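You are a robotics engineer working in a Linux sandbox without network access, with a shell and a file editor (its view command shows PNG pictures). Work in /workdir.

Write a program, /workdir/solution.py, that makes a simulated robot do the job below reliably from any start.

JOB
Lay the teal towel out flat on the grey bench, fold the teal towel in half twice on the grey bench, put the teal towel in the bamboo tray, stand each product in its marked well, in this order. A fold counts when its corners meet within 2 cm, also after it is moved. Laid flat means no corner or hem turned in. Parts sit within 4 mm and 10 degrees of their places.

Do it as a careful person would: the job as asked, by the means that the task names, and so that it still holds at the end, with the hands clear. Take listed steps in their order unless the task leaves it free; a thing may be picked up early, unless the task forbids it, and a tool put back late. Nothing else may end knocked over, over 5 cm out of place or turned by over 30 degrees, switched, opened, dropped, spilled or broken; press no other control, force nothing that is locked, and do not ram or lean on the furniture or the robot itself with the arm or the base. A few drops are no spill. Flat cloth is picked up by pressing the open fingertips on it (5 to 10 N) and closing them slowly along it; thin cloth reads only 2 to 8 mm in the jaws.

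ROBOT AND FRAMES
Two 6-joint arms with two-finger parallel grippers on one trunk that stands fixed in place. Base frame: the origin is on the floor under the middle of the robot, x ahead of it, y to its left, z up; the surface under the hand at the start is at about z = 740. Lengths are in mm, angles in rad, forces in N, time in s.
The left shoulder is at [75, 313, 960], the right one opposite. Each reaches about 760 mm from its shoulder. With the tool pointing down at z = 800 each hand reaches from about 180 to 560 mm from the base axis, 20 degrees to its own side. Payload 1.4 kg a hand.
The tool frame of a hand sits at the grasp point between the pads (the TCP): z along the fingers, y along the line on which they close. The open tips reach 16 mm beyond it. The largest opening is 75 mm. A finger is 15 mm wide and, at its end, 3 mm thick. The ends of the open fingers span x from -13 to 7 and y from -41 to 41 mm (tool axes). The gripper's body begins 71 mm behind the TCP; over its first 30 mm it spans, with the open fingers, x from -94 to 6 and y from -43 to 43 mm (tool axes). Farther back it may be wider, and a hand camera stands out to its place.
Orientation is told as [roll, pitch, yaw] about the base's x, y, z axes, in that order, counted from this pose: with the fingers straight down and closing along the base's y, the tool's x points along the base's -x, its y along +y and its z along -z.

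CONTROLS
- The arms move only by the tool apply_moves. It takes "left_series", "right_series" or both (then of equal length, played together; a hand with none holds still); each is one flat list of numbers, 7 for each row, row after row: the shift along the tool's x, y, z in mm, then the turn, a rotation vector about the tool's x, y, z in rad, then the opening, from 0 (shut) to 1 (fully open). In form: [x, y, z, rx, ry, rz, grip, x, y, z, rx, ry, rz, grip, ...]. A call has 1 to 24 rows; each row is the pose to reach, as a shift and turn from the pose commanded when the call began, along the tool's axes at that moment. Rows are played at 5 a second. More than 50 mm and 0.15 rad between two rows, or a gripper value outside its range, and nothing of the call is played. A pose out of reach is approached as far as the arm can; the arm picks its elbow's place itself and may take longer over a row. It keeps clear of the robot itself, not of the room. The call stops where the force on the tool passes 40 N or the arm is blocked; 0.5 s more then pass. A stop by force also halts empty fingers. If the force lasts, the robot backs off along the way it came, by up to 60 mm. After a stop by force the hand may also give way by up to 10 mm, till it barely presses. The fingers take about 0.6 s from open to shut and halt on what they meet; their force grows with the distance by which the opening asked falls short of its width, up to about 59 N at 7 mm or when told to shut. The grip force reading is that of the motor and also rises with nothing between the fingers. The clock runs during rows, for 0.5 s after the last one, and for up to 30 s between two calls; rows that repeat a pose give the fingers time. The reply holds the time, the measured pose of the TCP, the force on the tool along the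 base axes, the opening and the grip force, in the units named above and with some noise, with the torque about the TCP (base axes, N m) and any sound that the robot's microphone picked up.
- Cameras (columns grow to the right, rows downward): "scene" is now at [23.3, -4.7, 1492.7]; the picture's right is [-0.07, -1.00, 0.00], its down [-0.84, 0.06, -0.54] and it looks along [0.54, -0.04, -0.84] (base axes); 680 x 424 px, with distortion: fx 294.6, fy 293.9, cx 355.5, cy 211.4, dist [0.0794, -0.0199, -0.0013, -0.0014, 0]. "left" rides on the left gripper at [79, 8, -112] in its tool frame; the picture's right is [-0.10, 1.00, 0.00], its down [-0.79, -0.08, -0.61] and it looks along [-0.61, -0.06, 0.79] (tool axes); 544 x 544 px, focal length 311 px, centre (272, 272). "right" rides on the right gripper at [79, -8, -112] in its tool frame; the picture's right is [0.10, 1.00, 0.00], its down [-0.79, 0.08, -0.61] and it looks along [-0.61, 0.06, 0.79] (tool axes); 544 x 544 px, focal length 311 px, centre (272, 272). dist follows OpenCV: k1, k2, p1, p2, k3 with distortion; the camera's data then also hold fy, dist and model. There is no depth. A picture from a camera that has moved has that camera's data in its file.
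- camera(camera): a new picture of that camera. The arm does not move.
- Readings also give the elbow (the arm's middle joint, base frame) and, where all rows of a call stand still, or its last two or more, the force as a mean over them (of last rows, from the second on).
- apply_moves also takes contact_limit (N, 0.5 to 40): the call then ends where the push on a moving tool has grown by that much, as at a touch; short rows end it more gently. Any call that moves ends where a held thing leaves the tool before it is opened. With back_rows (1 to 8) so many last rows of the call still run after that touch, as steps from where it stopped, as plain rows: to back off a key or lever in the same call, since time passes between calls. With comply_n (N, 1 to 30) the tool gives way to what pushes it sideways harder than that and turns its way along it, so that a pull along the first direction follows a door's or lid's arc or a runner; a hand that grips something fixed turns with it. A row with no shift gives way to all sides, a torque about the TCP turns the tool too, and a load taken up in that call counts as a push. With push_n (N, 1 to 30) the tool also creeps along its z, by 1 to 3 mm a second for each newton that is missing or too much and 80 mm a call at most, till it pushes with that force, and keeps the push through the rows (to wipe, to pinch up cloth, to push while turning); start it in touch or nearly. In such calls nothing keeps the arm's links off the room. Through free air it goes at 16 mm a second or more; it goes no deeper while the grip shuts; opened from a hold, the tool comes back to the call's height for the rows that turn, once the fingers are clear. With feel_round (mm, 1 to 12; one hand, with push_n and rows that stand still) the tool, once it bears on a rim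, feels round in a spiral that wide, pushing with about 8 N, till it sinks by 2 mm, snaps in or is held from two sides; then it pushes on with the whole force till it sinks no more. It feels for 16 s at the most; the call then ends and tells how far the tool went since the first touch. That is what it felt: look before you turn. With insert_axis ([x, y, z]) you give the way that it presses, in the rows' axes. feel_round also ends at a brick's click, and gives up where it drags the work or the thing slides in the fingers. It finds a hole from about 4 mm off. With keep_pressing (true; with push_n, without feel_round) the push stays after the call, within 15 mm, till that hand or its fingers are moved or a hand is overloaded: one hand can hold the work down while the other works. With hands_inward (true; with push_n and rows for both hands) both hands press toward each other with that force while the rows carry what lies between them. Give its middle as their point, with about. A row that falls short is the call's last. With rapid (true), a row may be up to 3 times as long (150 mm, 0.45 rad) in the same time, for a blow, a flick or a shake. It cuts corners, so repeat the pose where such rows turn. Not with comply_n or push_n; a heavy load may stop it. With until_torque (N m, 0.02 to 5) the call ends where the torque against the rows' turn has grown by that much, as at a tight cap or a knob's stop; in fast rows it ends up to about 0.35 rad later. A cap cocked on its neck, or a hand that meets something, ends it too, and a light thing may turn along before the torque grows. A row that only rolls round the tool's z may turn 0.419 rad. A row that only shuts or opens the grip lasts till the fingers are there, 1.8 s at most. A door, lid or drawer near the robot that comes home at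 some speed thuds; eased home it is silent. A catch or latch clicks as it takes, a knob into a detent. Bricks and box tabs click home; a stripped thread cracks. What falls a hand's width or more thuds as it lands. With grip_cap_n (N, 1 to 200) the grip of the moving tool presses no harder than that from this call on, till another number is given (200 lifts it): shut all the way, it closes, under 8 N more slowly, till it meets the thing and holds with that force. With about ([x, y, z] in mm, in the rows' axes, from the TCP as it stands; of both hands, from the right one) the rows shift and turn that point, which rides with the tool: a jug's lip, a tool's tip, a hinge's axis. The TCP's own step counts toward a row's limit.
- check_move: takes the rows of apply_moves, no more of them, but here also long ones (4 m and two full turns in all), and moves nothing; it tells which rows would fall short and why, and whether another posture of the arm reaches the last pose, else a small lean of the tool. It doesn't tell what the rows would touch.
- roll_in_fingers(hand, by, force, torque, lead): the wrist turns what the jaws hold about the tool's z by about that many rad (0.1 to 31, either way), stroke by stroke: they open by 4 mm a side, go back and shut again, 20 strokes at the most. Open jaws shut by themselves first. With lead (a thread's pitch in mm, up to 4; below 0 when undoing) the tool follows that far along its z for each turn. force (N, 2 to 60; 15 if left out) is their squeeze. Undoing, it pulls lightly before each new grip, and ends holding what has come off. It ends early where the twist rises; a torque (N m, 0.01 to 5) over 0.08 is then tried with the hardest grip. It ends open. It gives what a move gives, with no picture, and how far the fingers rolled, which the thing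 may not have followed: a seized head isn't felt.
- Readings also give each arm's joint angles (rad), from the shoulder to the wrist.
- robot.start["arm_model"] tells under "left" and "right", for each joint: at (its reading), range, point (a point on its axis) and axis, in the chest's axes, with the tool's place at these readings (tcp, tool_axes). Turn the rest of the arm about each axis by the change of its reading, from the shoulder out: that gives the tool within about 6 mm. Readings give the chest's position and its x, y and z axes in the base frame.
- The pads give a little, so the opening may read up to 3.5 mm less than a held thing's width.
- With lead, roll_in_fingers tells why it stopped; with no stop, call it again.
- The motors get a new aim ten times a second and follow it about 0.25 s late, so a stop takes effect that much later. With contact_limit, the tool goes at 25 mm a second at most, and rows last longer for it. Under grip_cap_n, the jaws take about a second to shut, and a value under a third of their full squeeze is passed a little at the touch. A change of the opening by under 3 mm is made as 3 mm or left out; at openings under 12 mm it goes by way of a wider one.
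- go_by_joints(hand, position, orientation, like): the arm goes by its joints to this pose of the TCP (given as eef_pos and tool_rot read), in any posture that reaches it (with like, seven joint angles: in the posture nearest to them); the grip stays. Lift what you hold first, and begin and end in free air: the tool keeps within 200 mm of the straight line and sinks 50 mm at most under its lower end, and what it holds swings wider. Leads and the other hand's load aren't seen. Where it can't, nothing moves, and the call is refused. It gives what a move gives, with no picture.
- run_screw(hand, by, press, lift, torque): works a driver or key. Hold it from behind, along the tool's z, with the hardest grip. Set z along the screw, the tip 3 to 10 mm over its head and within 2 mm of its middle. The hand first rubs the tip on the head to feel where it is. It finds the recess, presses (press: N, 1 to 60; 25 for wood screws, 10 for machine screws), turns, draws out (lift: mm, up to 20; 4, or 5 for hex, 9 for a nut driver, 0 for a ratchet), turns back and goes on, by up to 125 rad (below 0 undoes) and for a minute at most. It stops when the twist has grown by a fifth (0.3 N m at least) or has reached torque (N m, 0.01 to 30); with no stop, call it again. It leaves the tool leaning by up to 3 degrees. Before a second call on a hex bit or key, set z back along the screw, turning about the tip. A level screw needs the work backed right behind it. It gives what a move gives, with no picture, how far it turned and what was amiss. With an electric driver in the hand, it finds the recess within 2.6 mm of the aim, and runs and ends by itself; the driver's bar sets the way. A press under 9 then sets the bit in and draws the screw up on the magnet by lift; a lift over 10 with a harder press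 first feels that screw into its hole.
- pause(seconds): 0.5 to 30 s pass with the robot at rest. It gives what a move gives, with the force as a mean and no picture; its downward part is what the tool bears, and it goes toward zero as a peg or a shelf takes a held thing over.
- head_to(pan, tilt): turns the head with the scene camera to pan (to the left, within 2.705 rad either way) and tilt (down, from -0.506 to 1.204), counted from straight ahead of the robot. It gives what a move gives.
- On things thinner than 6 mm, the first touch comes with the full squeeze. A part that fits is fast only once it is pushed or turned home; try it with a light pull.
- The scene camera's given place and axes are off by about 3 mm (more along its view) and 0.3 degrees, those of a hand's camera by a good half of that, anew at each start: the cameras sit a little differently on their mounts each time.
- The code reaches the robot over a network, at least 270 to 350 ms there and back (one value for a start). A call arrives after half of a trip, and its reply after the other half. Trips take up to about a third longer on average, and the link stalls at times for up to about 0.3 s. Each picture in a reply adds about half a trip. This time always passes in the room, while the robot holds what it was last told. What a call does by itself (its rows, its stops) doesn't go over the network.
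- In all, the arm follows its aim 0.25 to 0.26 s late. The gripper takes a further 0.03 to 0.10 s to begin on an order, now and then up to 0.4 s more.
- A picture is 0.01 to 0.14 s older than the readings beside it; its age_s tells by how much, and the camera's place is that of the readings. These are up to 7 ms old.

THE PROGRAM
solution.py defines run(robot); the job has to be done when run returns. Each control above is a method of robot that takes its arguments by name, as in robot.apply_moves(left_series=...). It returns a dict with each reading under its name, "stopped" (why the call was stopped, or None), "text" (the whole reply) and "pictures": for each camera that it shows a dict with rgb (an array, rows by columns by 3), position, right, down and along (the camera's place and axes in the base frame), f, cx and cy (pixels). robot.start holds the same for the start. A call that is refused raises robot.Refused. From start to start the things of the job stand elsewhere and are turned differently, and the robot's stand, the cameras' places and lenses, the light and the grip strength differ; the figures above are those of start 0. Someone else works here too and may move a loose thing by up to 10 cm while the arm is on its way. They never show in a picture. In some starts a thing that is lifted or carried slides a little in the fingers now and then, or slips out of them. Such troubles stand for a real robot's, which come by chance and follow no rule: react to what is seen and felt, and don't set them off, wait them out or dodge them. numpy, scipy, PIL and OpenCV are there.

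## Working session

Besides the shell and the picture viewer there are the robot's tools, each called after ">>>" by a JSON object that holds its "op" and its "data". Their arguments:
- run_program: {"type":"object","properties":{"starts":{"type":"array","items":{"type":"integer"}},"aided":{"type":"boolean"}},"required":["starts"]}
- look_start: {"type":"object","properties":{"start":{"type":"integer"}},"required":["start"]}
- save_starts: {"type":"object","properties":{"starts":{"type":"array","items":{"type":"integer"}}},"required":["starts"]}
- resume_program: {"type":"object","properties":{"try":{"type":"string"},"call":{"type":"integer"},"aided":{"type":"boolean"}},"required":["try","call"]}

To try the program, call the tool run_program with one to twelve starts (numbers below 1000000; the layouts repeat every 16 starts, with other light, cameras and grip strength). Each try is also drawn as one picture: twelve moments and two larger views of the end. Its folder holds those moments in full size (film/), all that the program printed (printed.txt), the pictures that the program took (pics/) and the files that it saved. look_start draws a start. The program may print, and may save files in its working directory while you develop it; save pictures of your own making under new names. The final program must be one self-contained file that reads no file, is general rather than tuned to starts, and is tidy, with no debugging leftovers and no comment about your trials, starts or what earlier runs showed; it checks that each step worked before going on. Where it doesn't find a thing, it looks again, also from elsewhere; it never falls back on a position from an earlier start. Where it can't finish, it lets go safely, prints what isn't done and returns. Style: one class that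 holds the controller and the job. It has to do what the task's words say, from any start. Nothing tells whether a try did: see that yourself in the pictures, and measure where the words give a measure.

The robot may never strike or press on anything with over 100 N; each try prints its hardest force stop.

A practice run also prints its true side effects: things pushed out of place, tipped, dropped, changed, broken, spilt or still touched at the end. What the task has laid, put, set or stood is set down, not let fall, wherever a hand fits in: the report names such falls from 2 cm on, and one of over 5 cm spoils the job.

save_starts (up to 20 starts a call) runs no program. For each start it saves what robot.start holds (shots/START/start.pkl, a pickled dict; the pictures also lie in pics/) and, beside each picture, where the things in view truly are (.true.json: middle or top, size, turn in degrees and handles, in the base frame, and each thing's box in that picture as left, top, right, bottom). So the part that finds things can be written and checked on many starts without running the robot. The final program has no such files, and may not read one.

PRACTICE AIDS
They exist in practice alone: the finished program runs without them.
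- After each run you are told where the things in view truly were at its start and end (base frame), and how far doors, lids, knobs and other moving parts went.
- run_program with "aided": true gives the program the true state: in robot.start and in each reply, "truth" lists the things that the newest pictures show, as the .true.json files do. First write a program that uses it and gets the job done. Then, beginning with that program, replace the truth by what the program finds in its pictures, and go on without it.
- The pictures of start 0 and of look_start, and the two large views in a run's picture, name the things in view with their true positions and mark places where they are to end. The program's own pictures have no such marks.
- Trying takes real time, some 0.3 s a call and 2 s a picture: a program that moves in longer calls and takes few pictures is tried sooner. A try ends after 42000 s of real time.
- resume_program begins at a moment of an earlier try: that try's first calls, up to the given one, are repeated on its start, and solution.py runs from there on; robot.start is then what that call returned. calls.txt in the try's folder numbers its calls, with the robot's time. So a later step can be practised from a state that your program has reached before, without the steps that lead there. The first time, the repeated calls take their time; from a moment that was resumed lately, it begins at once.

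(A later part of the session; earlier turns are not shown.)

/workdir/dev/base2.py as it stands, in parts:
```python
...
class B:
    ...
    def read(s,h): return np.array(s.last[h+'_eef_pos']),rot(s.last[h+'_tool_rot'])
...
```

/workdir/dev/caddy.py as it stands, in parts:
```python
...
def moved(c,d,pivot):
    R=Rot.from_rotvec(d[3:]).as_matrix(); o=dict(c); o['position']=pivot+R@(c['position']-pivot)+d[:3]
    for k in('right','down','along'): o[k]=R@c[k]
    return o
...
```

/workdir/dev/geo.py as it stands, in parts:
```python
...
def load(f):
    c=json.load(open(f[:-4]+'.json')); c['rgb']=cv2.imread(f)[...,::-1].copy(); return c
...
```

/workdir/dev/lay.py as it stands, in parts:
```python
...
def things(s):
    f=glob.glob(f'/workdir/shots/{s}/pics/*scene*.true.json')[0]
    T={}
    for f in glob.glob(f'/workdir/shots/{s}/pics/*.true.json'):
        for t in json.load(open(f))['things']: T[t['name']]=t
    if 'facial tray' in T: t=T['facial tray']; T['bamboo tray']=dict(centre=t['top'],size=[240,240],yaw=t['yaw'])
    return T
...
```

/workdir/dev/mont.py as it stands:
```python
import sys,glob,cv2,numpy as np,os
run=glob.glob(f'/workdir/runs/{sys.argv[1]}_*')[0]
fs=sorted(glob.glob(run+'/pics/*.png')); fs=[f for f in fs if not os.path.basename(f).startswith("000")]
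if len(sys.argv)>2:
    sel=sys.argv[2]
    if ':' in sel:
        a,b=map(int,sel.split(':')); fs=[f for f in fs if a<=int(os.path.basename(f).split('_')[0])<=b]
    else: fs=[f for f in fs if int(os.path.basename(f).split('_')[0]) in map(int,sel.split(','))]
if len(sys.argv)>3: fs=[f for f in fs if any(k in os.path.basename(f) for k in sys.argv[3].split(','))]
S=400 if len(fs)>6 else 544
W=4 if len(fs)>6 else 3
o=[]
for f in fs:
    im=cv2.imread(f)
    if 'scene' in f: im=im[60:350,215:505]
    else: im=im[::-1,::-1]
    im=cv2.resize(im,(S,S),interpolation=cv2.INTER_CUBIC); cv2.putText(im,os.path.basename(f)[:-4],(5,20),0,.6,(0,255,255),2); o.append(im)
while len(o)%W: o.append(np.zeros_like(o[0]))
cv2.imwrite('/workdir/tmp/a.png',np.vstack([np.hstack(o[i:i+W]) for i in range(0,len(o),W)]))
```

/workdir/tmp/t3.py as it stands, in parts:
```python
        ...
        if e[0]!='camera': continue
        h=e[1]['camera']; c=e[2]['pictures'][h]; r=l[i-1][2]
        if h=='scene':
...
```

>>> {"op": "run_program", "data": {"starts": [0,3,7,10,11,13], "aided": true}}

```text
start 0: the program ran to its end; ended at 46 s after 36 calls; force stops 0; side effects: none; picture: runs/018_start0/film.png
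truly, at the start (base frame, mm): teal towel middle [404.0, 1.0, 758.0], its own corners [[280.0, -23.0, 743.0], [403.0, -98.0, 743.0], [526.0, -28.0, 743.0], [370.0, 110.0, 743.0]], 35% lying open; grey bench top [600.0, -55.0, 740.0], turned -90.0 degrees; facial tray top [399.0, -414.0, 745.0], turned -112.0 degrees; facial caddy middle [657.0, 210.0, 750.0], turned 38.0 degrees; small cleanser bottle middle [473.0, 266.0, 792.0], turned -85.0 degrees; small toner bottle middle [478.0, 198.0, 788.0], turned -85.0 degrees; small serum bottle middle [467.0, 334.0, 781.0], turned -85.0 degrees; small mask jar middle [410.0, 193.0, 769.0], turned -85.0 degrees; small cream jar middle [399.0, 328.0, 768.0], turned -85.0 degrees; small eye gel vial middle [405.0, 261.0, 776.0], turned -85.0 degrees; goods board middle [439.0, 263.0, 744.0], turned -85.0 degrees; bamboo tray middle [399.0, -414.0, 751.0], turned -112.0 degrees
truly, at the end (base frame, mm): teal towel middle [404.0, 1.0, 758.0], its own corners [[280.0, -23.0, 743.0], [403.0, -98.0, 743.0], [526.0, -28.0, 743.0], [370.0, 110.0, 743.0]], 35% lying open; grey bench top [600.0, -55.0, 740.0], turned -90.0 degrees; facial tray top [399.0, -414.0, 745.0], turned -112.0 degrees; facial caddy middle [657.0, 210.0, 750.0], turned 38.0 degrees; small cleanser bottle middle [473.0, 266.0, 792.0], turned -85.0 degrees; small toner bottle middle [478.0, 198.0, 788.0], turned -85.0 degrees; small serum bottle middle [467.0, 334.0, 781.0], turned -85.0 degrees; small mask jar middle [410.0, 193.0, 769.0], turned -85.0 degrees; small cream jar middle [399.0, 328.0, 768.0], turned -85.0 degrees; small eye gel vial middle [405.0, 261.0, 776.0], turned -85.0 degrees; bamboo tray middle [399.0, -414.0, 751.0], turned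 -112.0 degrees; goods board middle [439.0, 263.0, 744.0], turned -85.0 degrees

start 3: the program ran to its end; ended at 43 s after 36 calls; force stops 0; side effects: none; picture: runs/018_start3/film.png
truly, at the start (base frame, mm): teal towel middle [404.0, 1.0, 758.0], its own corners [[280.0, -23.0, 743.0], [403.0, -98.0, 743.0], [526.0, -28.0, 743.0], [370.0, 110.0, 743.0]], 35% lying open; grey bench top [600.0, -55.0, 740.0], turned -90.0 degrees; facial tray top [434.0, -433.0, 745.0], turned -121.0 degrees; facial caddy middle [641.0, 126.0, 750.0], turned -130.0 degrees; small cleanser bottle middle [475.0, 276.0, 792.0], turned -84.0 degrees; small toner bottle middle [482.0, 208.0, 788.0], turned -84.0 degrees; small serum bottle middle [467.0, 343.0, 781.0], turned -84.0 degrees; small mask jar middle [415.0, 201.0, 769.0], turned -84.0 degrees; small cream jar middle [399.0, 336.0, 768.0], turned -84.0 degrees; small eye gel vial middle [407.0, 268.0, 776.0], turned -84.0 degrees; goods board middle [441.0, 272.0, 744.0], turned -84.0 degrees
truly, at the end (base frame, mm): teal towel middle [404.0, 1.0, 758.0], its own corners [[280.0, -23.0, 743.0], [403.0, -98.0, 743.0], [526.0, -28.0, 743.0], [370.0, 110.0, 743.0]], 35% lying open; grey bench top [600.0, -55.0, 740.0], turned -90.0 degrees; facial tray top [434.0, -433.0, 745.0], turned -121.0 degrees; facial caddy middle [641.0, 126.0, 750.0], turned -130.0 degrees; small cleanser bottle middle [475.0, 276.0, 792.0], turned -84.0 degrees; small toner bottle middle [482.0, 208.0, 788.0], turned -84.0 degrees; small serum bottle middle [467.0, 343.0, 781.0], turned -84.0 degrees; small mask jar middle [415.0, 201.0, 769.0], turned -84.0 degrees; small cream jar middle [399.0, 336.0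, 768.0], turned -84.0 degrees; small eye gel vial middle [407.0, 268.0, 776.0], turned -84.0 degrees; bamboo tray middle [434.0, -433.0, 751.0], turned -121.0 degrees; goods board middle [441.0, 272.0, 744.0], turned -84.0 degrees

start 7: the program ran to its end; ended at 44 s after 36 calls; force stops 0; side effects: none; picture: runs/018_start7/film.png
truly, at the start (base frame, mm): teal towel middle [404.0, 1.0, 758.0], its own corners [[280.0, -23.0, 743.0], [403.0, -98.0, 743.0], [526.0, -28.0, 743.0], [370.0, 110.0, 743.0]], 35% lying open; grey bench top [600.0, -55.0, 740.0], turned -90.0 degrees; facial tray top [343.0, -437.0, 745.0], turned -107.0 degrees; facial caddy middle [676.0, 226.0, 750.0], turned -130.0 degrees; small cleanser bottle middle [477.0, 212.0, 792.0], turned -97.0 degrees; small toner bottle middle [470.0, 144.0, 788.0], turned -97.0 degrees; small serum bottle middle [494.0, 355.0, 773.0], turned -131.0 degrees; small mask jar middle [402.0, 152.0, 769.0], turned -97.0 degrees; small cream jar middle [418.0, 287.0, 768.0], turned -97.0 degrees; small eye gel vial middle [410.0, 219.0, 776.0], turned -97.0 degrees; goods board middle [444.0, 216.0, 744.0], turned -97.0 degrees
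truly, at the end (base frame, mm): teal towel middle [404.0, 1.0, 758.0], its own corners [[280.0, -23.0, 743.0], [403.0, -98.0, 743.0], [526.0, -28.0, 743.0], [370.0, 110.0, 743.0]], 35% lying open; grey bench top [600.0, -55.0, 740.0], turned -90.0 degrees; facial tray top [343.0, -437.0, 745.0], turned -107.0 degrees; facial caddy middle [676.0, 226.0, 750.0], turned -130.0 degrees; small cleanser bottle middle [477.0, 212.0, 792.0], turned -97.0 degrees; small toner bottle middle [470.0, 144.0, 788.0], turned -97.0 degrees; small serum bottle middle [494.0, 355.0, 773.0], turned -131.0 degrees; small mask jar middle [402.0, 152.0, 769.0], turned -97.0 degrees; small cream jar middle [418.0, 287.0, 768.0], turned -97.0 degrees; small eye gel vial middle [410.0, 219.0, 776.0], turned -97.0 degrees; bamboo tray middle [343.0, -437.0, 751.0], turned -107.0 degrees; goods board middle [444.0, 216.0, 744.0], turned -97.0 degrees

start 10: the program ran to its end; ended at 44 s after 36 calls; force stops 0; side effects: none; picture: runs/018_start10/film.png
truly, at the start (base frame, mm): teal towel middle [404.0, 1.0, 758.0], its own corners [[280.0, -23.0, 743.0], [403.0, -98.0, 743.0], [526.0, -28.0, 743.0], [370.0, 110.0, 743.0]], 35% lying open; grey bench top [600.0, -55.0, 740.0], turned -90.0 degrees; facial tray top [419.0, -454.0, 745.0], turned -70.0 degrees; facial caddy middle [663.0, 120.0, 750.0], turned -77.0 degrees; small cleanser bottle middle [473.0, 244.0, 792.0], turned -85.0 degrees; small toner bottle middle [478.0, 176.0, 788.0], turned -85.0 degrees; small serum bottle middle [452.0, 385.0, 752.0], turned -176.0 degrees; small mask jar middle [411.0, 170.0, 769.0], turned -85.0 degrees; small cream jar middle [399.0, 306.0, 768.0],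 turned -85.0 degrees; small eye gel vial middle [405.0, 238.0, 776.0], turned -85.0 degrees; goods board middle [439.0, 241.0, 744.0], turned -85.0 degrees; bamboo tray middle [419.0, -454.0, 751.0], turned -70.0 degrees
truly, at the end (base frame, mm): teal towel middle [404.0, 1.0, 758.0], its own corners [[280.0, -23.0, 743.0], [403.0, -98.0, 743.0], [526.0, -28.0, 743.0], [370.0, 110.0, 743.0]], 35% lying open; grey bench top [600.0, -55.0, 740.0], turned -90.0 degrees; facial tray top [419.0, -454.0, 745.0], turned -70.0 degrees; facial caddy middle [663.0, 120.0, 750.0], turned -77.0 degrees; small cleanser bottle middle [473.0, 244.0, 792.0], turned -85.0 degrees; small toner bottle middle [478.0, 176.0, 788.0], turned -85.0 degrees; small serum bottle middle [452.0, 385.0, 752.0], turned -176.0 degrees; small mask jar middle [411.0, 170.0, 769.0], turned -85.0 degrees; small cream jar middle [399.0, 306.0, 768.0], turned -85.0 degrees; small eye gel vial middle [405.0, 238.0, 776.0], turned -85.0 degrees; bamboo tray middle [419.0, -454.0, 751.0], turned -70.0 degrees; goods board middle [439.0, 241.0, 744.0], turned -85.0 degrees

start 11: the program ran to its end; ended at 44 s after 36 calls; force stops 0; side effects: none; picture: runs/018_start11/film.png
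truly, at the start (base frame, mm): teal towel middle [404.0, 1.0, 758.0], its own corners [[280.0, -23.0, 743.0], [403.0, -98.0, 743.0], [526.0, -28.0, 743.0], [370.0, 110.0, 743.0]], 35% lying open; grey bench top [600.0, -55.0, 740.0], turned -90.0 degrees; facial tray top [324.0, -349.0, 745.0], turned -85.0 degrees; facial caddy middle [637.0, 149.0, 750.0], turned 8.0 degrees; small cleanser bottle middle [469.0, 241.0, 792.0], turned -84.0 degrees; small toner bottle middle [476.0, 174.0, 788.0], turned -84.0 degrees; small serum bottle middle [453.0, 383.0, 752.0], turned -172.0 degrees; small mask jar middle [408.0, 167.0, 769.0], turned -84.0 degrees; small cream jar middle [394.0, 302.0, 768.0], turned -84.0 degrees; small eye gel vial middle [401.0, 234.0, 776.0], turned -84.0 degrees; bamboo tray middle [324.0, -349.0, 751.0], turned -85.0 degrees; goods board middle [435.0, 238.0, 744.0], turned -84.0 degrees
truly, at the end (base frame, mm): teal towel middle [404.0, 1.0, 758.0], its own corners [[280.0, -23.0, 743.0], [403.0, -98.0, 743.0], [526.0, -28.0, 743.0], [370.0, 110.0, 743.0]], 35% lying open; grey bench top [600.0, -55.0, 740.0], turned -90.0 degrees; facial tray top [324.0, -349.0, 745.0], turned -85.0 degrees; facial caddy middle [637.0, 149.0, 750.0], turned 8.0 degrees; small cleanser bottle middle [469.0, 241.0, 792.0], turned -84.0 degrees; small toner bottle middle [476.0, 174.0, 788.0], turned -84.0 degrees; small serum bottle middle [453.0, 383.0, 752.0], turned -172.0 degrees; small mask jar middle [408.0, 167.0, 769.0], turned -84.0 degrees; small cream jar middle [394.0, 302.0, 768.0], turned -84.0 degrees; small eye gel vial middle [401.0, 234.0, 776.0], turned -84.0 degrees; bamboo tray middle [324.0, -349.0, 751.0], turned -85.0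 degrees; goods board middle [435.0, 238.0, 744.0], turned -84.0 degrees

start 13: the program ran to its end; ended at 43 s after 36 calls; force stops 0; side effects: none; picture: runs/018_start13/film.png
truly, at the start (base frame, mm): teal towel middle [404.0, 101.0, 758.0], its own corners [[280.0, 77.0, 743.0], [403.0, 2.0, 743.0], [526.0, 72.0, 743.0], [370.0, 210.0, 743.0]], 35% lying open; grey bench top [600.0, 45.0, 740.0], turned -90.0 degrees; facial tray top [360.0, -261.0, 745.0], turned -110.0 degrees; facial caddy middle [668.0, 263.0, 750.0], turned 71.0 degrees; small cleanser bottle middle [466.0, 339.0, 792.0], turned -94.0 degrees; small toner bottle middle [461.0, 271.0, 788.0], turned -94.0 degrees; small serum bottle middle [471.0, 407.0, 781.0], turned -94.0 degrees; small mask jar middle [393.0, 276.0, 769.0], turned -94.0 degrees; small cream jar middle [373.0, 459.0, 764.0], turned 179.0 degrees; small eye gel vial middle [398.0, 344.0, 776.0], turned -94.0 degrees; bamboo tray middle [360.0, -261.0, 751.0], turned -110.0 degrees; goods board middle [432.0, 341.0, 744.0], turned -94.0 degrees
truly, at the end (base frame, mm): teal towel middle [404.0, 101.0, 758.0], its own corners [[280.0, 77.0, 743.0], [403.0, 2.0, 743.0], [526.0, 72.0, 743.0], [370.0, 210.0, 743.0]], 35% lying open; grey bench top [600.0, 45.0, 740.0], turned -90.0 degrees; facial tray top [360.0, -261.0, 745.0], turned -110.0 degrees; facial caddy middle [668.0, 263.0, 750.0], turned 71.0 degrees; small cleanser bottle middle [466.0, 339.0, 792.0], turned -94.0 degrees; small toner bottle middle [461.0, 271.0, 788.0], turned -94.0 degrees; small serum bottle middle [471.0, 407.0, 781.0], turned -94.0 degrees; small mask jar middle [393.0, 276.0, 769.0], turned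 -94.0 degrees; small cream jar middle [373.0, 459.0, 764.0], turned 179.0 degrees; small eye gel vial middle [398.0, 344.0, 776.0], turned -94.0 degrees; goods board middle [432.0, 341.0, 744.0], turned -94.0 degrees; bamboo tray middle [360.0, -261.0, 751.0], turned -110.0 degrees
```

```bash
cd /workdir; grep -h ">>" runs/018_*/out.txt | cut -c1-200; python3 dev/mont.py 018 0:99 right
```

```text
(no output)
```

View /workdir/tmp/a.png

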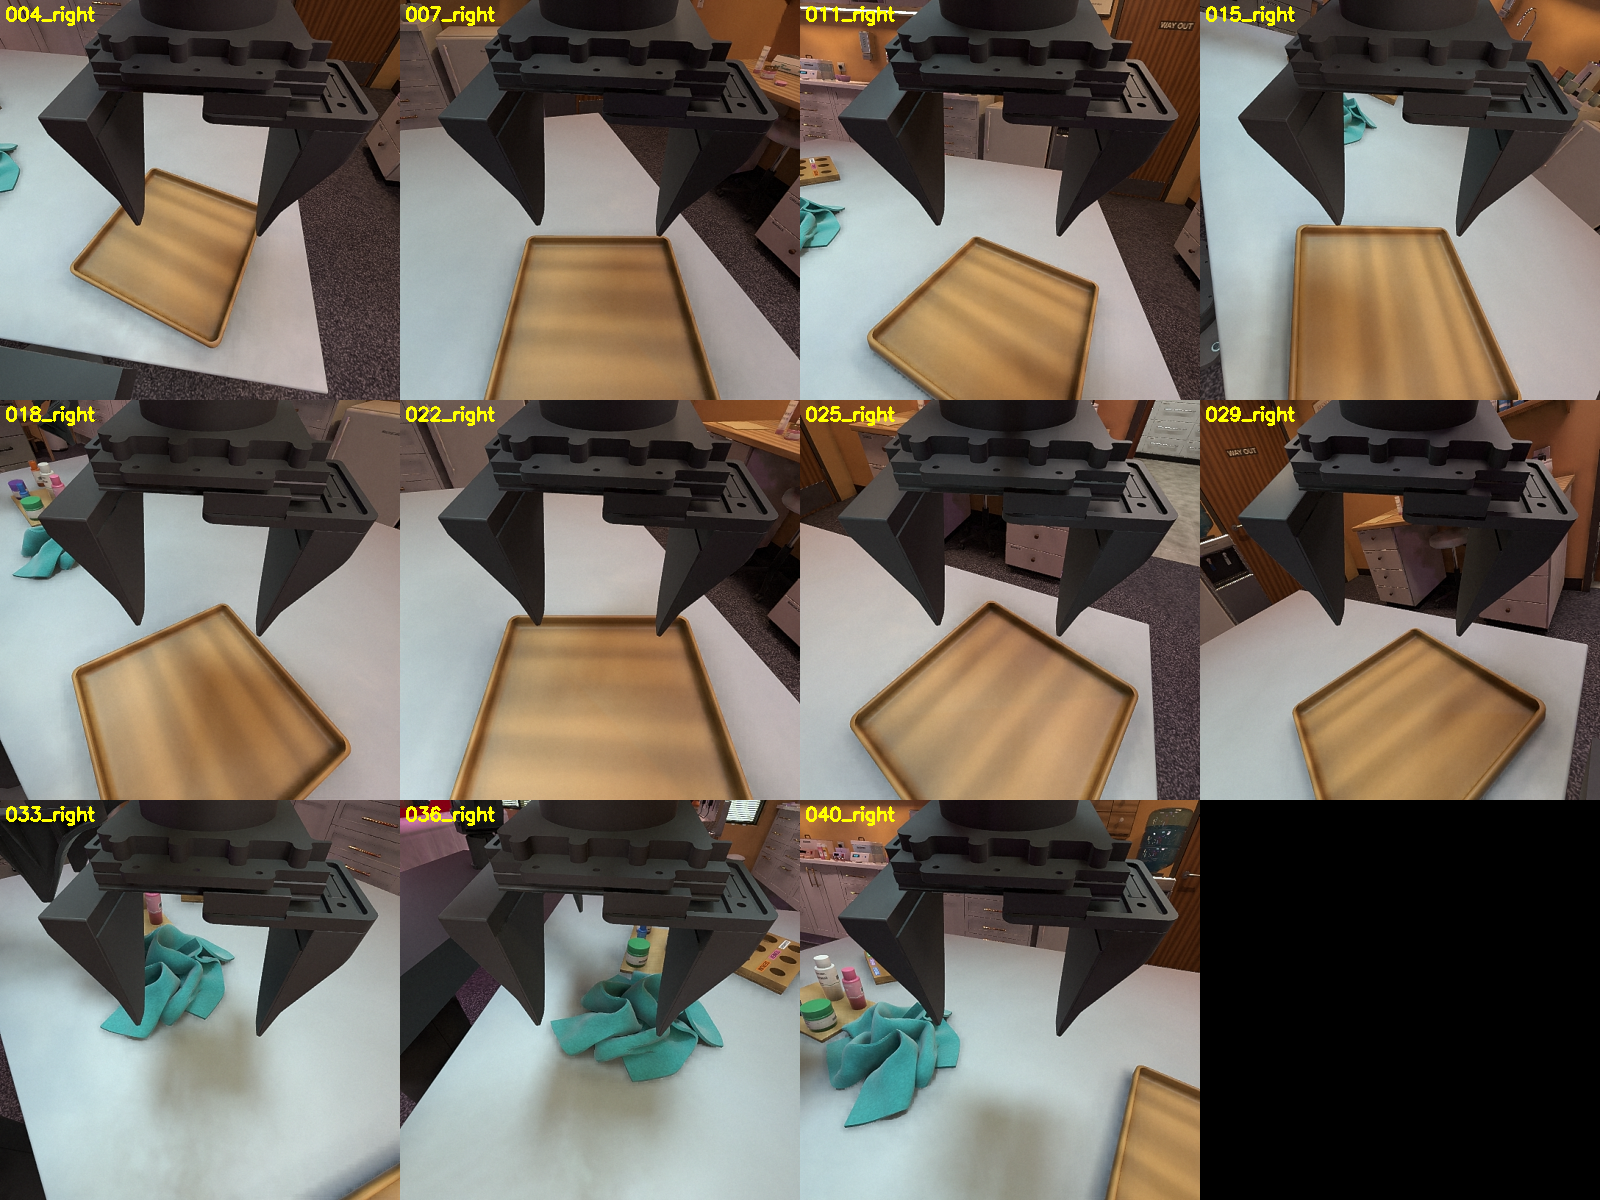

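```bash
mkdir -p /workdir/src; cd /workdir; cat > src/a_head.py <<'EOF'
"""Lay the towel flat, fold it twice, put it in the tray and stand the products in the caddy.

Lengths are in mm and angles in degrees, unless a name or comment says otherwise. A pose is a pair
(position, rotation matrix) in the base frame. The job thinks in true poses: the arms' joint offsets
are measured with the cameras first, and every command and reading is corrected for them.
"""
import cv2
import numpy as np
from scipy.spatial.transform import Rotation

HANDS = ("left", "right")
SIDE = {"left": 1, "right": -1}
UP = np.array([0.0, 0.0, 1.0])
TOOL_DOWN = np.diag([-1.0, 1.0, -1.0])
TIP = 16.0          # the fingertips reach this far beyond the TCP
OPEN = 75.0
BENCH = 740.0
CADDY_TOP = 760.0
WOOD = np.array([0.80, 0.56, 0.31])  # colours are relative to the bench's grey

# Each product's well in the caddy's frame (x, y, radius) and the colour of the well's label.
WELLS = {
    "cleanser": (-64, 37.6, 17.0, (1.12, 1.06, 1.00)),
    "toner": (0, 37.6, 15.0, (0.95, 0.42, 0.52)),
    "serum": (64, 37.6, 13.0, (0.95, 0.40, 0.12)),
    "mask": (-64, -24.9, 22.0, (0.35, 0.75, 0.45)),
    "cream": (0, -24.9, 19.0, (0.60, 0.37, 0.72)),
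    "eye gel": (64, -24.9, 10.5, (0.30, 0.45, 0.75)),
}


# ------------------------------------------------------------------ geometry

def heading(angle):
    return np.array([np.cos(np.radians(angle)), np.sin(np.radians(angle)), 0.0])


def bearing(v):
    return np.degrees(np.arctan2(v[1], v[0]))


def unit(v):
    return v / np.maximum(np.linalg.norm(v, axis=-1, keepdims=True), 1e-9)


def at_height(p, z):
    return np.array([p[0], p[1], z], float)


def turn(rotvec):
    return Rotation.from_rotvec(rotvec).as_matrix()


def facing(yaw=0.0, tilt=0.0, roll=0.0):
    """A tool orientation. With a positive tilt the fingers point towards yaw, away from the camera."""
    return Rotation.from_euler("ZYX", [yaw, -tilt, roll], degrees=True).as_matrix() @ TOOL_DOWN


def leaning(R, towards, angle):
    """R with the fingers swung by angle towards a bearing."""
    return turn(np.radians(angle) * heading(towards - 90)) @ R


def by_tips(p, R):
    """The pose that puts the middle of the fingertips at p."""
    return np.asarray(p, float) - TIP * R[:, 2], R


def arm_base(hand):
    return np.array([60.0, 300.0 * SIDE[hand], 960.0])


def arm_joints(hand, p, R):
    """A point on each joint's axis, the axes, and the angle that is left to the nearest joint limit."""
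    base = arm_base(hand)
    wrist = p - 166.5 * R[:, 2] - 44.3 * R[:, 0]
    out = heading(bearing(wrist - base))
    across = np.cross(UP, out)
    pitch = np.arctan2(R[:, 2] @ out, R[2, 2]) % (2 * np.pi)
    link = out * np.sin(pitch) + UP * np.cos(pitch)
    shoulder, knuckle = base + 20 * out, wrist - 73.8 * link
    span = knuckle - shoulder
    bend = np.arccos(np.clip((span @ span - 264 ** 2 - 252.2 ** 2) / (2 * 264 * 252.2), -1, 1))
    lift = np.arctan2(span @ out, span[2]) - np.arctan2(252.2 * np.sin(bend), 264 + 252.2 * np.cos(bend))
    elbow = shoulder + 264 * (out * np.sin(lift) + UP * np.cos(lift))
    normal = np.cross(across, link)
    roll = np.arctan2(R[:, 0] @ np.cross(R[:, 2], normal), R[:, 0] @ normal)
    spare = min(1.536 - abs(pitch - lift - bend - 0.24), 2.06 - abs(roll), 2.8 - bend,
                (510 - np.linalg.norm(span)) / 150)
    return (np.array([base, shoulder, elbow, knuckle, wrist, wrist]),
            np.array([UP, across, across, across, -normal, R[:, 2]]), np.degrees(spare))


def project(view, points):
    """Pixels of points; points behind the camera land far outside the picture."""
    x, y, z = np.moveaxis((np.asarray(points, float) - view["eye"]) @ view["axes"], -1, 0)
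    x, y = (np.where(z > 10, v / np.maximum(z, 10), 9).clip(-2, 2) for v in (x, y))
    k1, k2, p1, p2 = view["dist"][:4]
    r = x * x + y * y
    s = 1 + k1 * r + k2 * r * np.minimum(r, 2.5)
    return np.stack([x * s + 2 * p1 * x * y + p2 * (r + 2 * x * x),
                     y * s + 2 * p2 * x * y + p1 * (r + 2 * y * y)], -1) * view["focal"] + view["centre"]


def sample(image, pixels, outside=0):
    """Image values at an array of pixels with two leading dimensions."""
    return cv2.remap(image, pixels.astype("f4"), None, cv2.INTER_LINEAR, borderValue=(outside,) * 3)


def ground(x0, x1, y0, y1, z, step):
    """A level grid of points: its columns run along x and its rows along y."""
    x, y = np.meshgrid(np.arange(x0, x1, step), np.arange(y0, y1, step))
    return np.dstack([x, y, np.full(x.shape, z)]).astype(float)


def placed(pose, points):
    """Points of a thing's own frame in the base frame; its pose is (x, y, yaw)."""
    return np.asarray(points, float) @ turn(np.radians(pose[2]) * UP).T + at_height(pose, 0)


# ------------------------------------------------------------------ edge models
# An edge model is a list of (candidates, normal, contrast, coarse). Of the candidate points the one that lies
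# outermost in a picture makes the edge; contrast weighs the colour step that is met going along the normal.

def box_edges(half, profile, contrast, spacing, margin, coarse=True, centre=(0, 0), sides=(0, 90, 180, 270)):
    edges = []
    for angle in sides:
        normal, along = heading(angle), heading(angle + 90)
        reach, length = abs(normal[:2] @ half), abs(along[:2] @ half) - margin
        for t in np.linspace(-length, length, max(3, int(2 * length / spacing))):
            points = [at_height(centre, z) + (reach + out) * normal + t * along for out, z in profile]
            edges.append(((points * 3)[:3], normal, contrast, coarse))
    return edges


def caddy_edges():
    edges = box_edges((100, 65), [(0, BENCH), (0, CADDY_TOP)], (-0.6, 0, 1), 8, 6)
    for x, y, radius, colour in WELLS.values():
        for normal in map(heading, range(0, 360, 12)):
            edges.append(([(x, y, CADDY_TOP) + radius * normal] * 3, normal, (1, 0.7, 0.3), False))
        edges += box_edges((25.5, 6), [(0, CADDY_TOP)], unit(WOOD - colour), 6, 3, False, (x, label_row(y)))
    return edges


def label_row(well_y):
    return 12.5 if well_y > 0 else -56.5


EDGES = {name: [np.array(column) for column in zip(*edges)] for name, edges in {
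    "bench": box_edges((425, 595), [(0, BENCH)], (-0.3, -0.3, -0.3), 12, 15),
    "tray": box_edges((120, 120), [(0, BENCH), (0, BENCH + 20), (-2, BENCH + 22)], (-0.6, 0, 1), 8, 16),
    "caddy": caddy_edges(),
}.items()}


EOF
cat > src/c_see.py <<'EOF'
    # -------------------------------------------------------------- pictures

    def look(self, camera):
        """A new picture, white-balanced on the bench, with the camera's true place."""
        picture = self.robot.camera(camera=camera)["pictures"][camera]
        view = {
            "camera": camera,
            "given": (np.array(picture["position"], float),
                      np.array([picture[axis] for axis in ("right", "down", "along")], float).T),
            "focal": np.array([picture["f"], picture.get("fy", picture["f"])]),
            "centre": np.array([picture["cx"], picture["cy"]]) - 0.5,
            "dist": picture.get("dist", [0] * 5),
            "slack": np.zeros(6),
        }
        rgb = np.asarray(picture["rgb"], "f4")
        clear = np.ones(rgb.shape[:2], "u1")
        if camera in HANDS:
            view["read"] = p, R = self.read_pose(camera)
            view["eye"], view["axes"] = view["given"]
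            for part in self.gripper_parts(self.gap(camera)):
                cv2.fillConvexPoly(clear, cv2.convexHull(project(view, part @ R.T + p).astype("i4")), 0)
        view["clear"] = clear.astype("f4")
        self.aim_camera(view)
        pixels = project(view, ground(200, 900, -500, 500, BENCH, 8))
        colours = sample(rgb, pixels)[sample(view["clear"], pixels) > 0.99]
        if len(colours) < 20:
            colours = rgb.reshape(-1, 3)
        darkest = colours.min(1)
        view["rgb"] = rgb / np.median(colours[darkest >= 0.8 * np.percentile(darkest, 95)], 0).clip(20)
        return view

    @staticmethod
    def gripper_parts(gap):
        """Convex hulls, in the tool frame, that cover the fingers and the gripper's body."""
        parts = [np.array([(x, y, z) for x in (15, -96) for y in (-48, 48) for z in (-56, -130)])]
        for side in (-1, 1):
            parts.append(np.array([(x, side * (gap / 2 + y), 18) for x in (7, -8) for y in (-2, 5)]
                                  + [(x, side * (gap / 2 + y), z) for x in (16, -88) for y in (-2, 29)
                                     for z in (-45, -72)]))
        return parts

    def aim_camera(self, view):
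        """Set the view's eye and axes from its given place and the calibration, and for a hand its true pose."""
        eye, axes = view["given"]
        camera = view["camera"]
        mount = self.mounts[camera]
        if camera in HANDS:
            p, R = view["read"]
            true_p, true_R = self.true_pose(camera, p, R)
            eye, axes = true_p + true_R @ R.T @ (eye - p), true_R @ R.T @ axes
        view["eye"] = eye + axes @ mount[:3] + view["slack"][:3]
        view["axes"] = turn(view["slack"][3:]) @ axes @ turn(mount[3:])
        if camera in HANDS:
            swing = turn(view["slack"][3:])
            view["tool"] = eye + view["slack"][:3] + swing @ (true_p - eye), swing @ true_R

    # -------------------------------------------------------------- fitting edge models to pictures

    def match_edges(self, view, name, span):
        """Search span pixels to each side of a thing's expected edges; gives points, pixels and directions."""
        candidates, normals, contrast, coarse = EDGES[name]
        pose = self.things[name]
        candidates, normals = placed(pose, candidates), placed((0, 0, pose[2]), normals)
        spots = project(view, candidates)
        along = project(view, candidates[:, 0] + 0.1 * np.cross(UP, normals)) - spots[:, 0]
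        across = unit(along[:, ::-1] * [1, -1])
        across *= np.sign(((project(view, candidates[:, 0] + 0.1 * normals) - spots[:, 0]) * across).sum(1))[:, None]
        rows = np.arange(len(spots))
        outermost = (spots * across[:, None]).sum(2).argmax(1)
        points, spots = candidates[rows, outermost], spots[rows, outermost]

        step = max(0.5, span / 20)
        offsets = np.arange(-span - 3 * step, span + 3.1 * step, step)
        pixels = spots[:, None] + offsets[:, None] * across[:, None]
        level = (sample(cv2.GaussianBlur(view["rgb"], (0, 0), 1.4 * step), pixels) * contrast[:, None]).sum(2)
        clear = sample(view["clear"], pixels) > 0.99
        rise = (level[:, 4:] - level[:, :-4]) * (clear[:, 4:] & clear[:, :-4])
        offsets = offsets[2:-2]
        before, peak, after = rise[:, :-2], rise[:, 1:-1], rise[:, 2:]
        strong = (peak >= before) & (peak > after) & (peak > 0.05) & (before > 0) & (after > 0)
        best = (strong * np.minimum(peak, 0.3) * (1 - 0.5 * (offsets[1:-1] / span) ** 2)).argmax(1)
        before, peak, after = before[rows, best], peak[rows, best], after[rows, best]
        shift = offsets[best + 1] + step / 2 * (before - after) / np.minimum(before - 2 * peak + after, -1e-6)
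        visible = clear[:, len(offsets) // 2 + 2] & (coarse | (span <= 8))
        if name == "bench" and view["camera"] == "scene":
            visible &= normals[:, 0] > -0.5  # the robot's own deck hides the near edge
        found = visible & strong[rows, best]
        return points[found], (spots + shift[:, None] * across)[found], across[found], visible.sum()

    def fit(self, views, names, spans, calibrate=False):
        """Adjust the named things' poses, each view's slack and, if asked, the calibration to the views' edges.

        Gives, for each view and thing, the number of edge points that were matched and that should be visible.
        """
        blocks = {name: (self.things[name], [30, 30, 10]) for name in names}
        for i, view in enumerate(views):
            blocks[i] = view["slack"], [1.0] * 3 + [0.003] * 3
        if calibrate:
            for camera in self.mounts:
                blocks["mount", camera] = self.mounts[camera], [1.5] * 3 + [0.003] * 3
            for hand in HANDS:
                blocks["joints", hand] = self.offsets[hand], [0.02, 0.03, 0.04, 0.06, 0.04, 0.04]
        ends = np.cumsum([len(values) for values, _ in blocks.values()])
        columns = {key: slice(end - len(blocks[key][0]), end) for key, end in zip(blocks, ends)}
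        prior = 1 / np.concatenate([sigma for _, sigma in blocks.values()]) ** 2
        counts = {}
        for span in spans:
            matches = {(i, name): self.match_edges(view, name, span) for i, view in enumerate(views) for name in names}
            for _ in range(3):
                system = np.diag(prior)
                slope = prior * np.concatenate([values * (key not in names) for key, (values, _) in blocks.items()])
                steps = {name: self.things[name].copy() for name in names}
                for (i, name), (points, pixels, across, visible) in matches.items():
                    error, rows = self.edge_errors(views[i], i, name, points, pixels, across, calibrate)
                    jacobian = np.zeros((len(error), len(prior)))
                    for key, part in rows.items():
                        jacobian[:, columns[key]] = part
                    weight = (1 + (error / (0.3 * span)) ** 2) ** -2 / (0.6 * span) ** 2
                    system += jacobian.T @ (jacobian * weight[:, None])
                    slope += jacobian.T @ (weight * error)
                    counts[i, name] = (abs(error) < 1).sum(), visible
                change = np.linalg.solve(system, -slope)
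                for key, (values, _) in blocks.items():
                    values += change[columns[key]]
                for view in views:
                    self.aim_camera(view)
                for (i, name), (points, *rest) in matches.items():
                    own = placed((0, 0, -steps[name][2]), points - at_height(steps[name], 0))
                    matches[i, name] = placed(self.things[name], own), *rest
        return counts

    def edge_errors(self, view, index, name, points, pixels, across, calibrate):
        """How far the points lie from their edges, in pixels, and how that changes with each block of unknowns."""
        error, *nudged = (((project(view, points + d) - pixels) * across).sum(1)
                          for d in np.vstack([np.zeros(3), 0.01 * np.eye(3)]))
        push = (np.array(nudged) - error).T / 0.01
        twist = np.cross(points - view["eye"], push)
        spin = np.radians(np.cross(points - at_height(self.things[name], 0), push)[:, 2])
        rows = {name: np.c_[push[:, :2], spin], index: -np.c_[push, twist]}
        camera = view["camera"]
        if calibrate:
            rows["mount", camera] = -np.c_[push @ view["axes"], twist @ view["axes"]]
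            if camera in HANDS:
                pivots, axes, _ = arm_joints(camera, *view["read"])
                rows["joints", camera] = -(np.cross(points[:, None] - pivots, push[:, None]) * axes).sum(2)
        return error, rows

    # -------------------------------------------------------------- finding the furniture

    def find_bench(self, view):
        """The bench's pose, from its far edge and its two side edges."""
        grid = ground(450, 1400, -1000, 1000, BENCH, 4)
        grey = sample(view["rgb"], project(view, grid)).min(2) > 0.5
        grey = cv2.morphologyEx(grey.astype("u1"), cv2.MORPH_OPEN, np.ones((9, 9)))
        outline = max(cv2.findContours(grey, cv2.RETR_EXTERNAL, cv2.CHAIN_APPROX_NONE)[0], key=cv2.contourArea)[:, 0]
        outline = grid[outline[:, 1], outline[:, 0]]
        best = (0, None)
        for yaw in np.arange(-20, 20.5, 0.5):
            x, y, _ = placed((0, 0, -yaw), outline).T
            xs, ys = np.arange(400, 800, 4), np.arange(-300, 300, 4)
            far = (abs(x - 425 - xs[:, None]) < 8).sum(1)
            sides = (abs(abs(y - ys[:, None]) - 595) < 8).sum(1)
            if far.max() + sides.max() > best[0]:
                centre = placed((0, 0, yaw), [xs[far.argmax()], ys[sides.argmax()], 0])
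                best = far.max() + sides.max(), np.array([centre[0], centre[1], yaw])
        return best[1]

    def find_wooden(self, view, name):
        """The pose of the tray or the caddy that fits a level view of the bench best, and how well it fits."""
        scale = 0.4

        def detail(rgb):
            log = np.log(rgb.astype("f4") + 0.06)
            layers = np.dstack([log.mean(2), 1.5 * (log[..., 0] - log[..., 1]), 1.5 * (log[..., 2] - log[..., 1])])
            wide = 12 if name == "caddy" else 30
            return cv2.GaussianBlur(layers, (0, 0), 2 * scale) - cv2.GaussianBlur(layers, (0, 0), wide * scale)

        grid = ground(100, 1000, -750, 650, CADDY_TOP, 1 / scale)
        level = detail(sample(view["rgb"], project(view, grid), 0.8))
        size = 270 if name == "caddy" else 370
        patch = ground(-size / 2, size / 2, -size / 2, size / 2, 0, 1 / scale)
        best = (0, None)
        for yaw in range(0, 360 if name == "caddy" else 90, 5):
            x, y, _ = np.moveaxis(placed((0, 0, -yaw), patch), -1, 0)
            model = np.full(patch.shape, 0.9)
            model[(abs(x) < 100) & (abs(y) < 65) if name == "caddy" else np.maximum(abs(x), abs(y)) < 120] = WOOD
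            for well_x, well_y, radius, colour in WELLS.values() if name == "caddy" else ():
                model[np.hypot(x - well_x, y - well_y) < radius] = WOOD / 2
                model[(abs(x - well_x) < 25.5) & (abs(y - label_row(well_y)) < 6)] = colour
            _, score, _, (column, row) = cv2.minMaxLoc(cv2.matchTemplate(level, detail(model), cv2.TM_CCORR_NORMED))
            if score > best[0]:
                best = score, np.array([*(grid[row, column, :2] + size / 2), yaw], float)
        return best[1], best[0]

EOF
cat > src/b_arm.py <<'EOF'
class Job:
    """The controller of the two arms and the job that it does."""

    def __init__(self, robot):
        self.robot = robot
        self.reading = robot.start
        self.offsets = {hand: np.zeros(6) for hand in HANDS}  # rad, for each joint
        self.mounts = {camera: np.zeros(6) for camera in HANDS + ("scene",)}
        self.things = {}

    def read_pose(self, hand):
        angles = self.reading[hand + "_tool_rot"]
        return np.array(self.reading[hand + "_eef_pos"]), Rotation.from_euler("xyz", angles).as_matrix() @ TOOL_DOWN

    def true_pose(self, hand, p, R):
        """Where the tool truly is when it reads as (p, R)."""
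        pivots, axes, _ = arm_joints(hand, p, R)
        for pivot, swing in zip(pivots[::-1], turn(axes * self.offsets[hand][:, None])[::-1]):
            p, R = pivot + swing @ (p - pivot), swing @ R
        return p, R

    def gap(self, hand):
        return self.reading[hand + "_finger_gap"]

EOF
cat > dev/off.py <<'EOF'
"offline access to logged pictures"
import pickle,sys,glob,time,os
import numpy as np
np.set_printoptions(suppress=True,linewidth=200,precision=2)
exec(''.join(open(f).read() for f in sorted(glob.glob('/workdir/src/*.py'))))
class Fake:
    def __init__(s,st): s.start=st
    def camera(s,camera): return s.nxt
def views_of(run,job=None):
    st,log=pickle.load(open(f'/workdir/runs/{run}/log.pkl','rb')); f=Fake(st); j=job or Job(f); j.robot=f; V=[]; T={}
    for i,(n,k,r,*_) in enumerate(log):
        if 'left_eef_pos' in r: j.reading=r
        if n=='camera':
            f.nxt=r; v=j.look(k['camera']); v['n']=i+1; v['truth']={t['name']:t for t in r.get('truth',[])}; V.append(v); T.update(v['truth'])
    return j,V,T
def show(v,k=1):
    im=(v['rgb'][...,::-1]*190).clip(0,255).astype('u1')
    return cv2.resize(im,None,fx=k,fy=k,interpolation=cv2.INTER_CUBIC) if k!=1 else im.copy()
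def sheet(ims,W=4,f='/workdir/tmp/a.png',S=None):
    if S: ims=[cv2.resize(i,(S,S*i.shape[0]//i.shape[1]),interpolation=cv2.INTER_AREA) for i in ims]
    h=max(i.shape[0] for i in ims); w=max(i.shape[1] for i in ims)
    ims=[cv2.copyMakeBorder(i,0,h-i.shape[0],0,w-i.shape[1],0) for i in ims]
    while len(ims)%W: ims.append(ims[0]*0)
    cv2.imwrite(f,np.vstack([np.hstack(ims[i:i+W]) for i in range(0,len(ims),W)]))
EOF
cat > tmp/t8.py <<'EOF'
exec(open('dev/off.py').read())
for s in sys.argv[1:]:
    j,V,T=views_of(f'018_start{s}'); t=time.time()
    j.things['bench']=j.find_bench(V[0])
    for n in('tray','caddy'): j.things[n],sc=j.find_wooden(V[0],n); print(n,j.things[n],round(sc,2),end='; ')
    print(j.things['bench'],round(time.time()-t,1)); N=list(j.things)
    j.fit(V[:1],N,(6,4,2))
    tr={'bench':[*T['grey bench']['top'][:2],0],'tray':[*T['bamboo tray']['centre'][:2],T['bamboo tray']['yaw']%90],'caddy':[*T['facial caddy']['centre'][:2],T['facial caddy']['yaw']%360]}
    print(' scene only',[j.things[n]-tr[n] for n in N])
    V=V[:-1]
    c=j.fit(V,N,(50,35,22,14,8,5,3,2,2),True)
    print(' all',[j.things[n]-tr[n] for n in N],round(time.time()-t,1))
    for h in HANDS: print(' ',h,np.degrees(j.offsets[h]),j.mounts[h][:3],np.degrees(j.mounts[h][3:]),'slack',np.array([v['slack'] for v in V if v['camera']==h]).std(0)*[1,1,1,57,57,57],[int(100*sum(c[i,n][0] for n in N)/max(1,sum(c[i,n][1] for n in N))) for i,v in enumerate(V) if v['camera']==h])
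    print('  scene',j.mounts['scene'][:3],np.degrees(j.mounts['scene'][3:]))
    pickle.dump((j.offsets,j.mounts,j.things),open(f'tmp/cal{s}.pkl','wb'))
ims=[]
for v in V[:15:1]:
    im=show(v); im[v['clear']<.5]//=2;im[v['clear']<.5]+=np.uint8([60,0,0])
    for n in N:
        P,px,ac,_=j.match_edges(v,n,2)
        for q in project(v,placed(j.things[n],EDGES[n][0][:,1])): cv2.circle(im,tuple(q.round().astype(int)),1,(0,0,255),-1)
        for q in px: cv2.circle(im,tuple(q.round().astype(int)),1,(0,255,0),-1)
    ims.append(im)
sheet([ims[i] for i in(0,1,2,3,4,5,6,9,10)],3)
EOF
python3 tmp/t8.py 3 7 10 11 13 0
```

```text
tray [ 435.  -432.5   60. ] 0.7; caddy [647.5 127.5 230. ] 0.45; [611.56 -53.34  -0.5 ] 1.3
 scene only [array([14.96,  6.63,  0.07]), array([ 4.75, -6.09,  0.3 ]), array([ 6.05, -1.16,  0.34])]
 all [array([-16.12,   1.09,   0.75]), array([-5.21,  2.09,  1.08]), array([-14.91,   2.94,   0.86])] 3.6
  left [ 0.65  0.31  0.8   2.46  0.49 -4.64] [0.16 2.59 1.49] [-0.02  0.13  0.06] slack [0.54 0.53 0.48 0.03 0.11 0.06] [58, 88, 89, 85, 84, 85, 87, 85, 33, 76, 87]
  right [ 0.27  0.36  0.02  1.53  1.09 -0.92] [ 0.52 -0.84 -0.33] [ 0.05  0.01 -0.02] slack [0.46 0.22 0.29 0.05 0.07 0.06] [76, 98, 96, 100, 100, 100, 100, 91, 92, 80, 92]
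  scene [-1.37  2.35  0.66] [-0.38 -0.02 -0.27]
tray [ 345. -440.   75.] 0.66; caddy [680.  222.5 230. ] 0.5; [604. -60.   0.] 1.3
 scene only [array([7.89, 0.93, 0.05]), array([ 4.24, -4.38,  0.39]), array([ 3.65, -3.03,  0.45])]
 all [array([ 0.15, -9.32, -0.26]), array([ 2.82, -4.49, -0.04]), array([ 31.88, -26.47,   0.41])] 3.7
  left [ 0.19 -0.81  0.65 -3.81 -1.63 -1.1 ] [-2.24  0.78  0.02] [-0.16 -0.05  0.03] slack [0.43 0.22 0.43 0.07 0.17 0.04] [80, 29, 26, 25, 24, 21, 25, 23, 14, 83, 29]
  right [ 0.13  0.1  -0.34 -0.4  -0.96 -1.83] [-0.59 -0.52 -1.38] [-0.13 -0.1  -0.06] slack [0.43 0.28 0.22 0.05 0.08 0.07] [84, 100, 53, 96, 92, 98, 96, 91, 87, 26, 83]
  scene [0.92 0.11 3.93] [-0.08  0.08  0.12]
tray [ 420. -450.   20.] 0.67; caddy [672.5 125.  285. ] 0.51; [611.56 -53.34  -0.5 ] 1.3
 scene only [array([15.34, -6.46, -0.23]), array([ 3.84, -2.91, -0.19]), array([ 7.67,  3.12, -0.07])]
 all [array([-12.35,   2.64,   0.78]), array([-2.62,  4.16,  0.28]), array([-8.51,  5.09,  0.81])] 3.7
  left [ 0.66  0.04  0.91  1.76 -0.98  1.49] [ 0.29  2.96 -1.15] [0.18 0.15 0.12] slack [0.63 0.66 0.6  0.09 0.12 0.11] [44, 80, 87, 77, 76, 78, 83, 77, 91, 84, 80]
  right [-0.09 -0.39  0.38  0.08  1.43 -0.96] [-0.37  0.65 -1.67] [-0.08  0.    0.01] slack [0.44 0.44 0.52 0.08 0.04 0.1 ] [55, 100, 92, 88, 94, 100, 98, 83, 90, 80, 53]
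  scene [-0.27 -0.08  1.37] [-0.35 -0.   -0.26]
tray [ 325. -340.    5.] 0.72; caddy [642.5 160.   10. ] 0.54; [608. -44.   0.] 1.3
 scene only [array([11.18,  0.03, -0.1 ]), array([1.53, 3.99, 0.17]), array([3.39, 9.63, 0.46])]
 all [array([-4.24,  3.1 ,  0.38]), array([2.34, 3.89, 0.39]), array([-1.  ,  7.23,  0.63])] 3.8
  left [-0.01 -1.21  1.53 -0.76  1.26  1.02] [-0.23  1.86 -5.74] [-0.05 -0.02  0.  ] slack [0.73 0.71 0.84 0.08 0.14 0.08] [83, 88, 81, 86, 90, 93, 92, 92, 75, 25, 83]
  right [ 0.18 -0.51  0.38 -1.03  1.12 -1.55] [0.17 0.47 0.22] [ 0.01  0.01 -0.01] slack [0.37 0.34 0.35 0.06 0.05 0.07] [66, 97, 89, 83, 99, 98, 100, 88, 94, 94, 75]
  scene [ 0.73 -1.74  2.38] [-0.18  0.07 -0.07]
tray [ 357.5 -265.    70. ] 0.76; caddy [665. 260.  70.] 0.5; [600.  40.   0.] 1.3
 scene only [array([-6.71, -9.45,  0.32]), array([-2.52, -5.28,  0.05]), array([-8.02, -4.18,  0.09])]
 all [array([-13.38,   2.34,   0.51]), array([-6.  ,  3.82,  0.5 ]), array([-14.25,   3.81,   0.38])] 3.7
  left [-0.83  0.5  -0.05  3.46  2.74  2.43] [-0.17  2.02 -0.84] [0.05 0.12 0.12] slack [0.49 0.49 0.36 0.07 0.1  0.11] [66, 91, 90, 91, 85, 91, 91, 89, 38, 9, 66]
  right [ 0.53 -0.35  0.59  0.82  0.3   1.08] [ 1.04  0.37 -1.06] [-0.09  0.08  0.03] slack [0.42 0.4  0.37 0.06 0.06 0.07] [79, 93, 82, 96, 98, 92, 98, 98, 100, 100, 86]
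  scene [-1.6   1.57  1.34] [-0.17 -0.19 -0.11]
tray [ 390.  -412.5   65. ] 0.75; caddy [650.  207.5  40. ] 0.56; [587.49 -61.13  -0.5 ] 1.3
 scene only [array([-10.13,   0.91,  -0.46]), array([-11.16,   1.28,  -0.4 ]), array([-7.65, -2.51, -0.3 ])]
 all [array([ 1.5 , -2.83,  0.33]), array([10.74,  0.09,  0.02]), array([-0.33, -2.7 , -0.1 ])] 3.7
  left [-0.12 -0.52  0.87 -1.22 -0.55 -1.64] [-0.87  1.14 -2.08] [-0.05  0.09  0.09] slack [0.49 0.58 0.43 0.06 0.09 0.08] [46, 92, 75, 89, 91, 87, 92, 91, 54, 0, 60]
  right [ 0.51 -0.05 -0.5  -2.22 -0.56  0.93] [-0.47 -1.59 -1.94] [ 0.03 -0.    0.03] slack [0.31 0.32 0.52 0.07 0.06 0.09] [78, 96, 83, 98, 91, 98, 98, 95, 85, 65, 65]
  scene [ 0.2  -1.14  3.43] [ 0.09 -0.04 -0.12]
```

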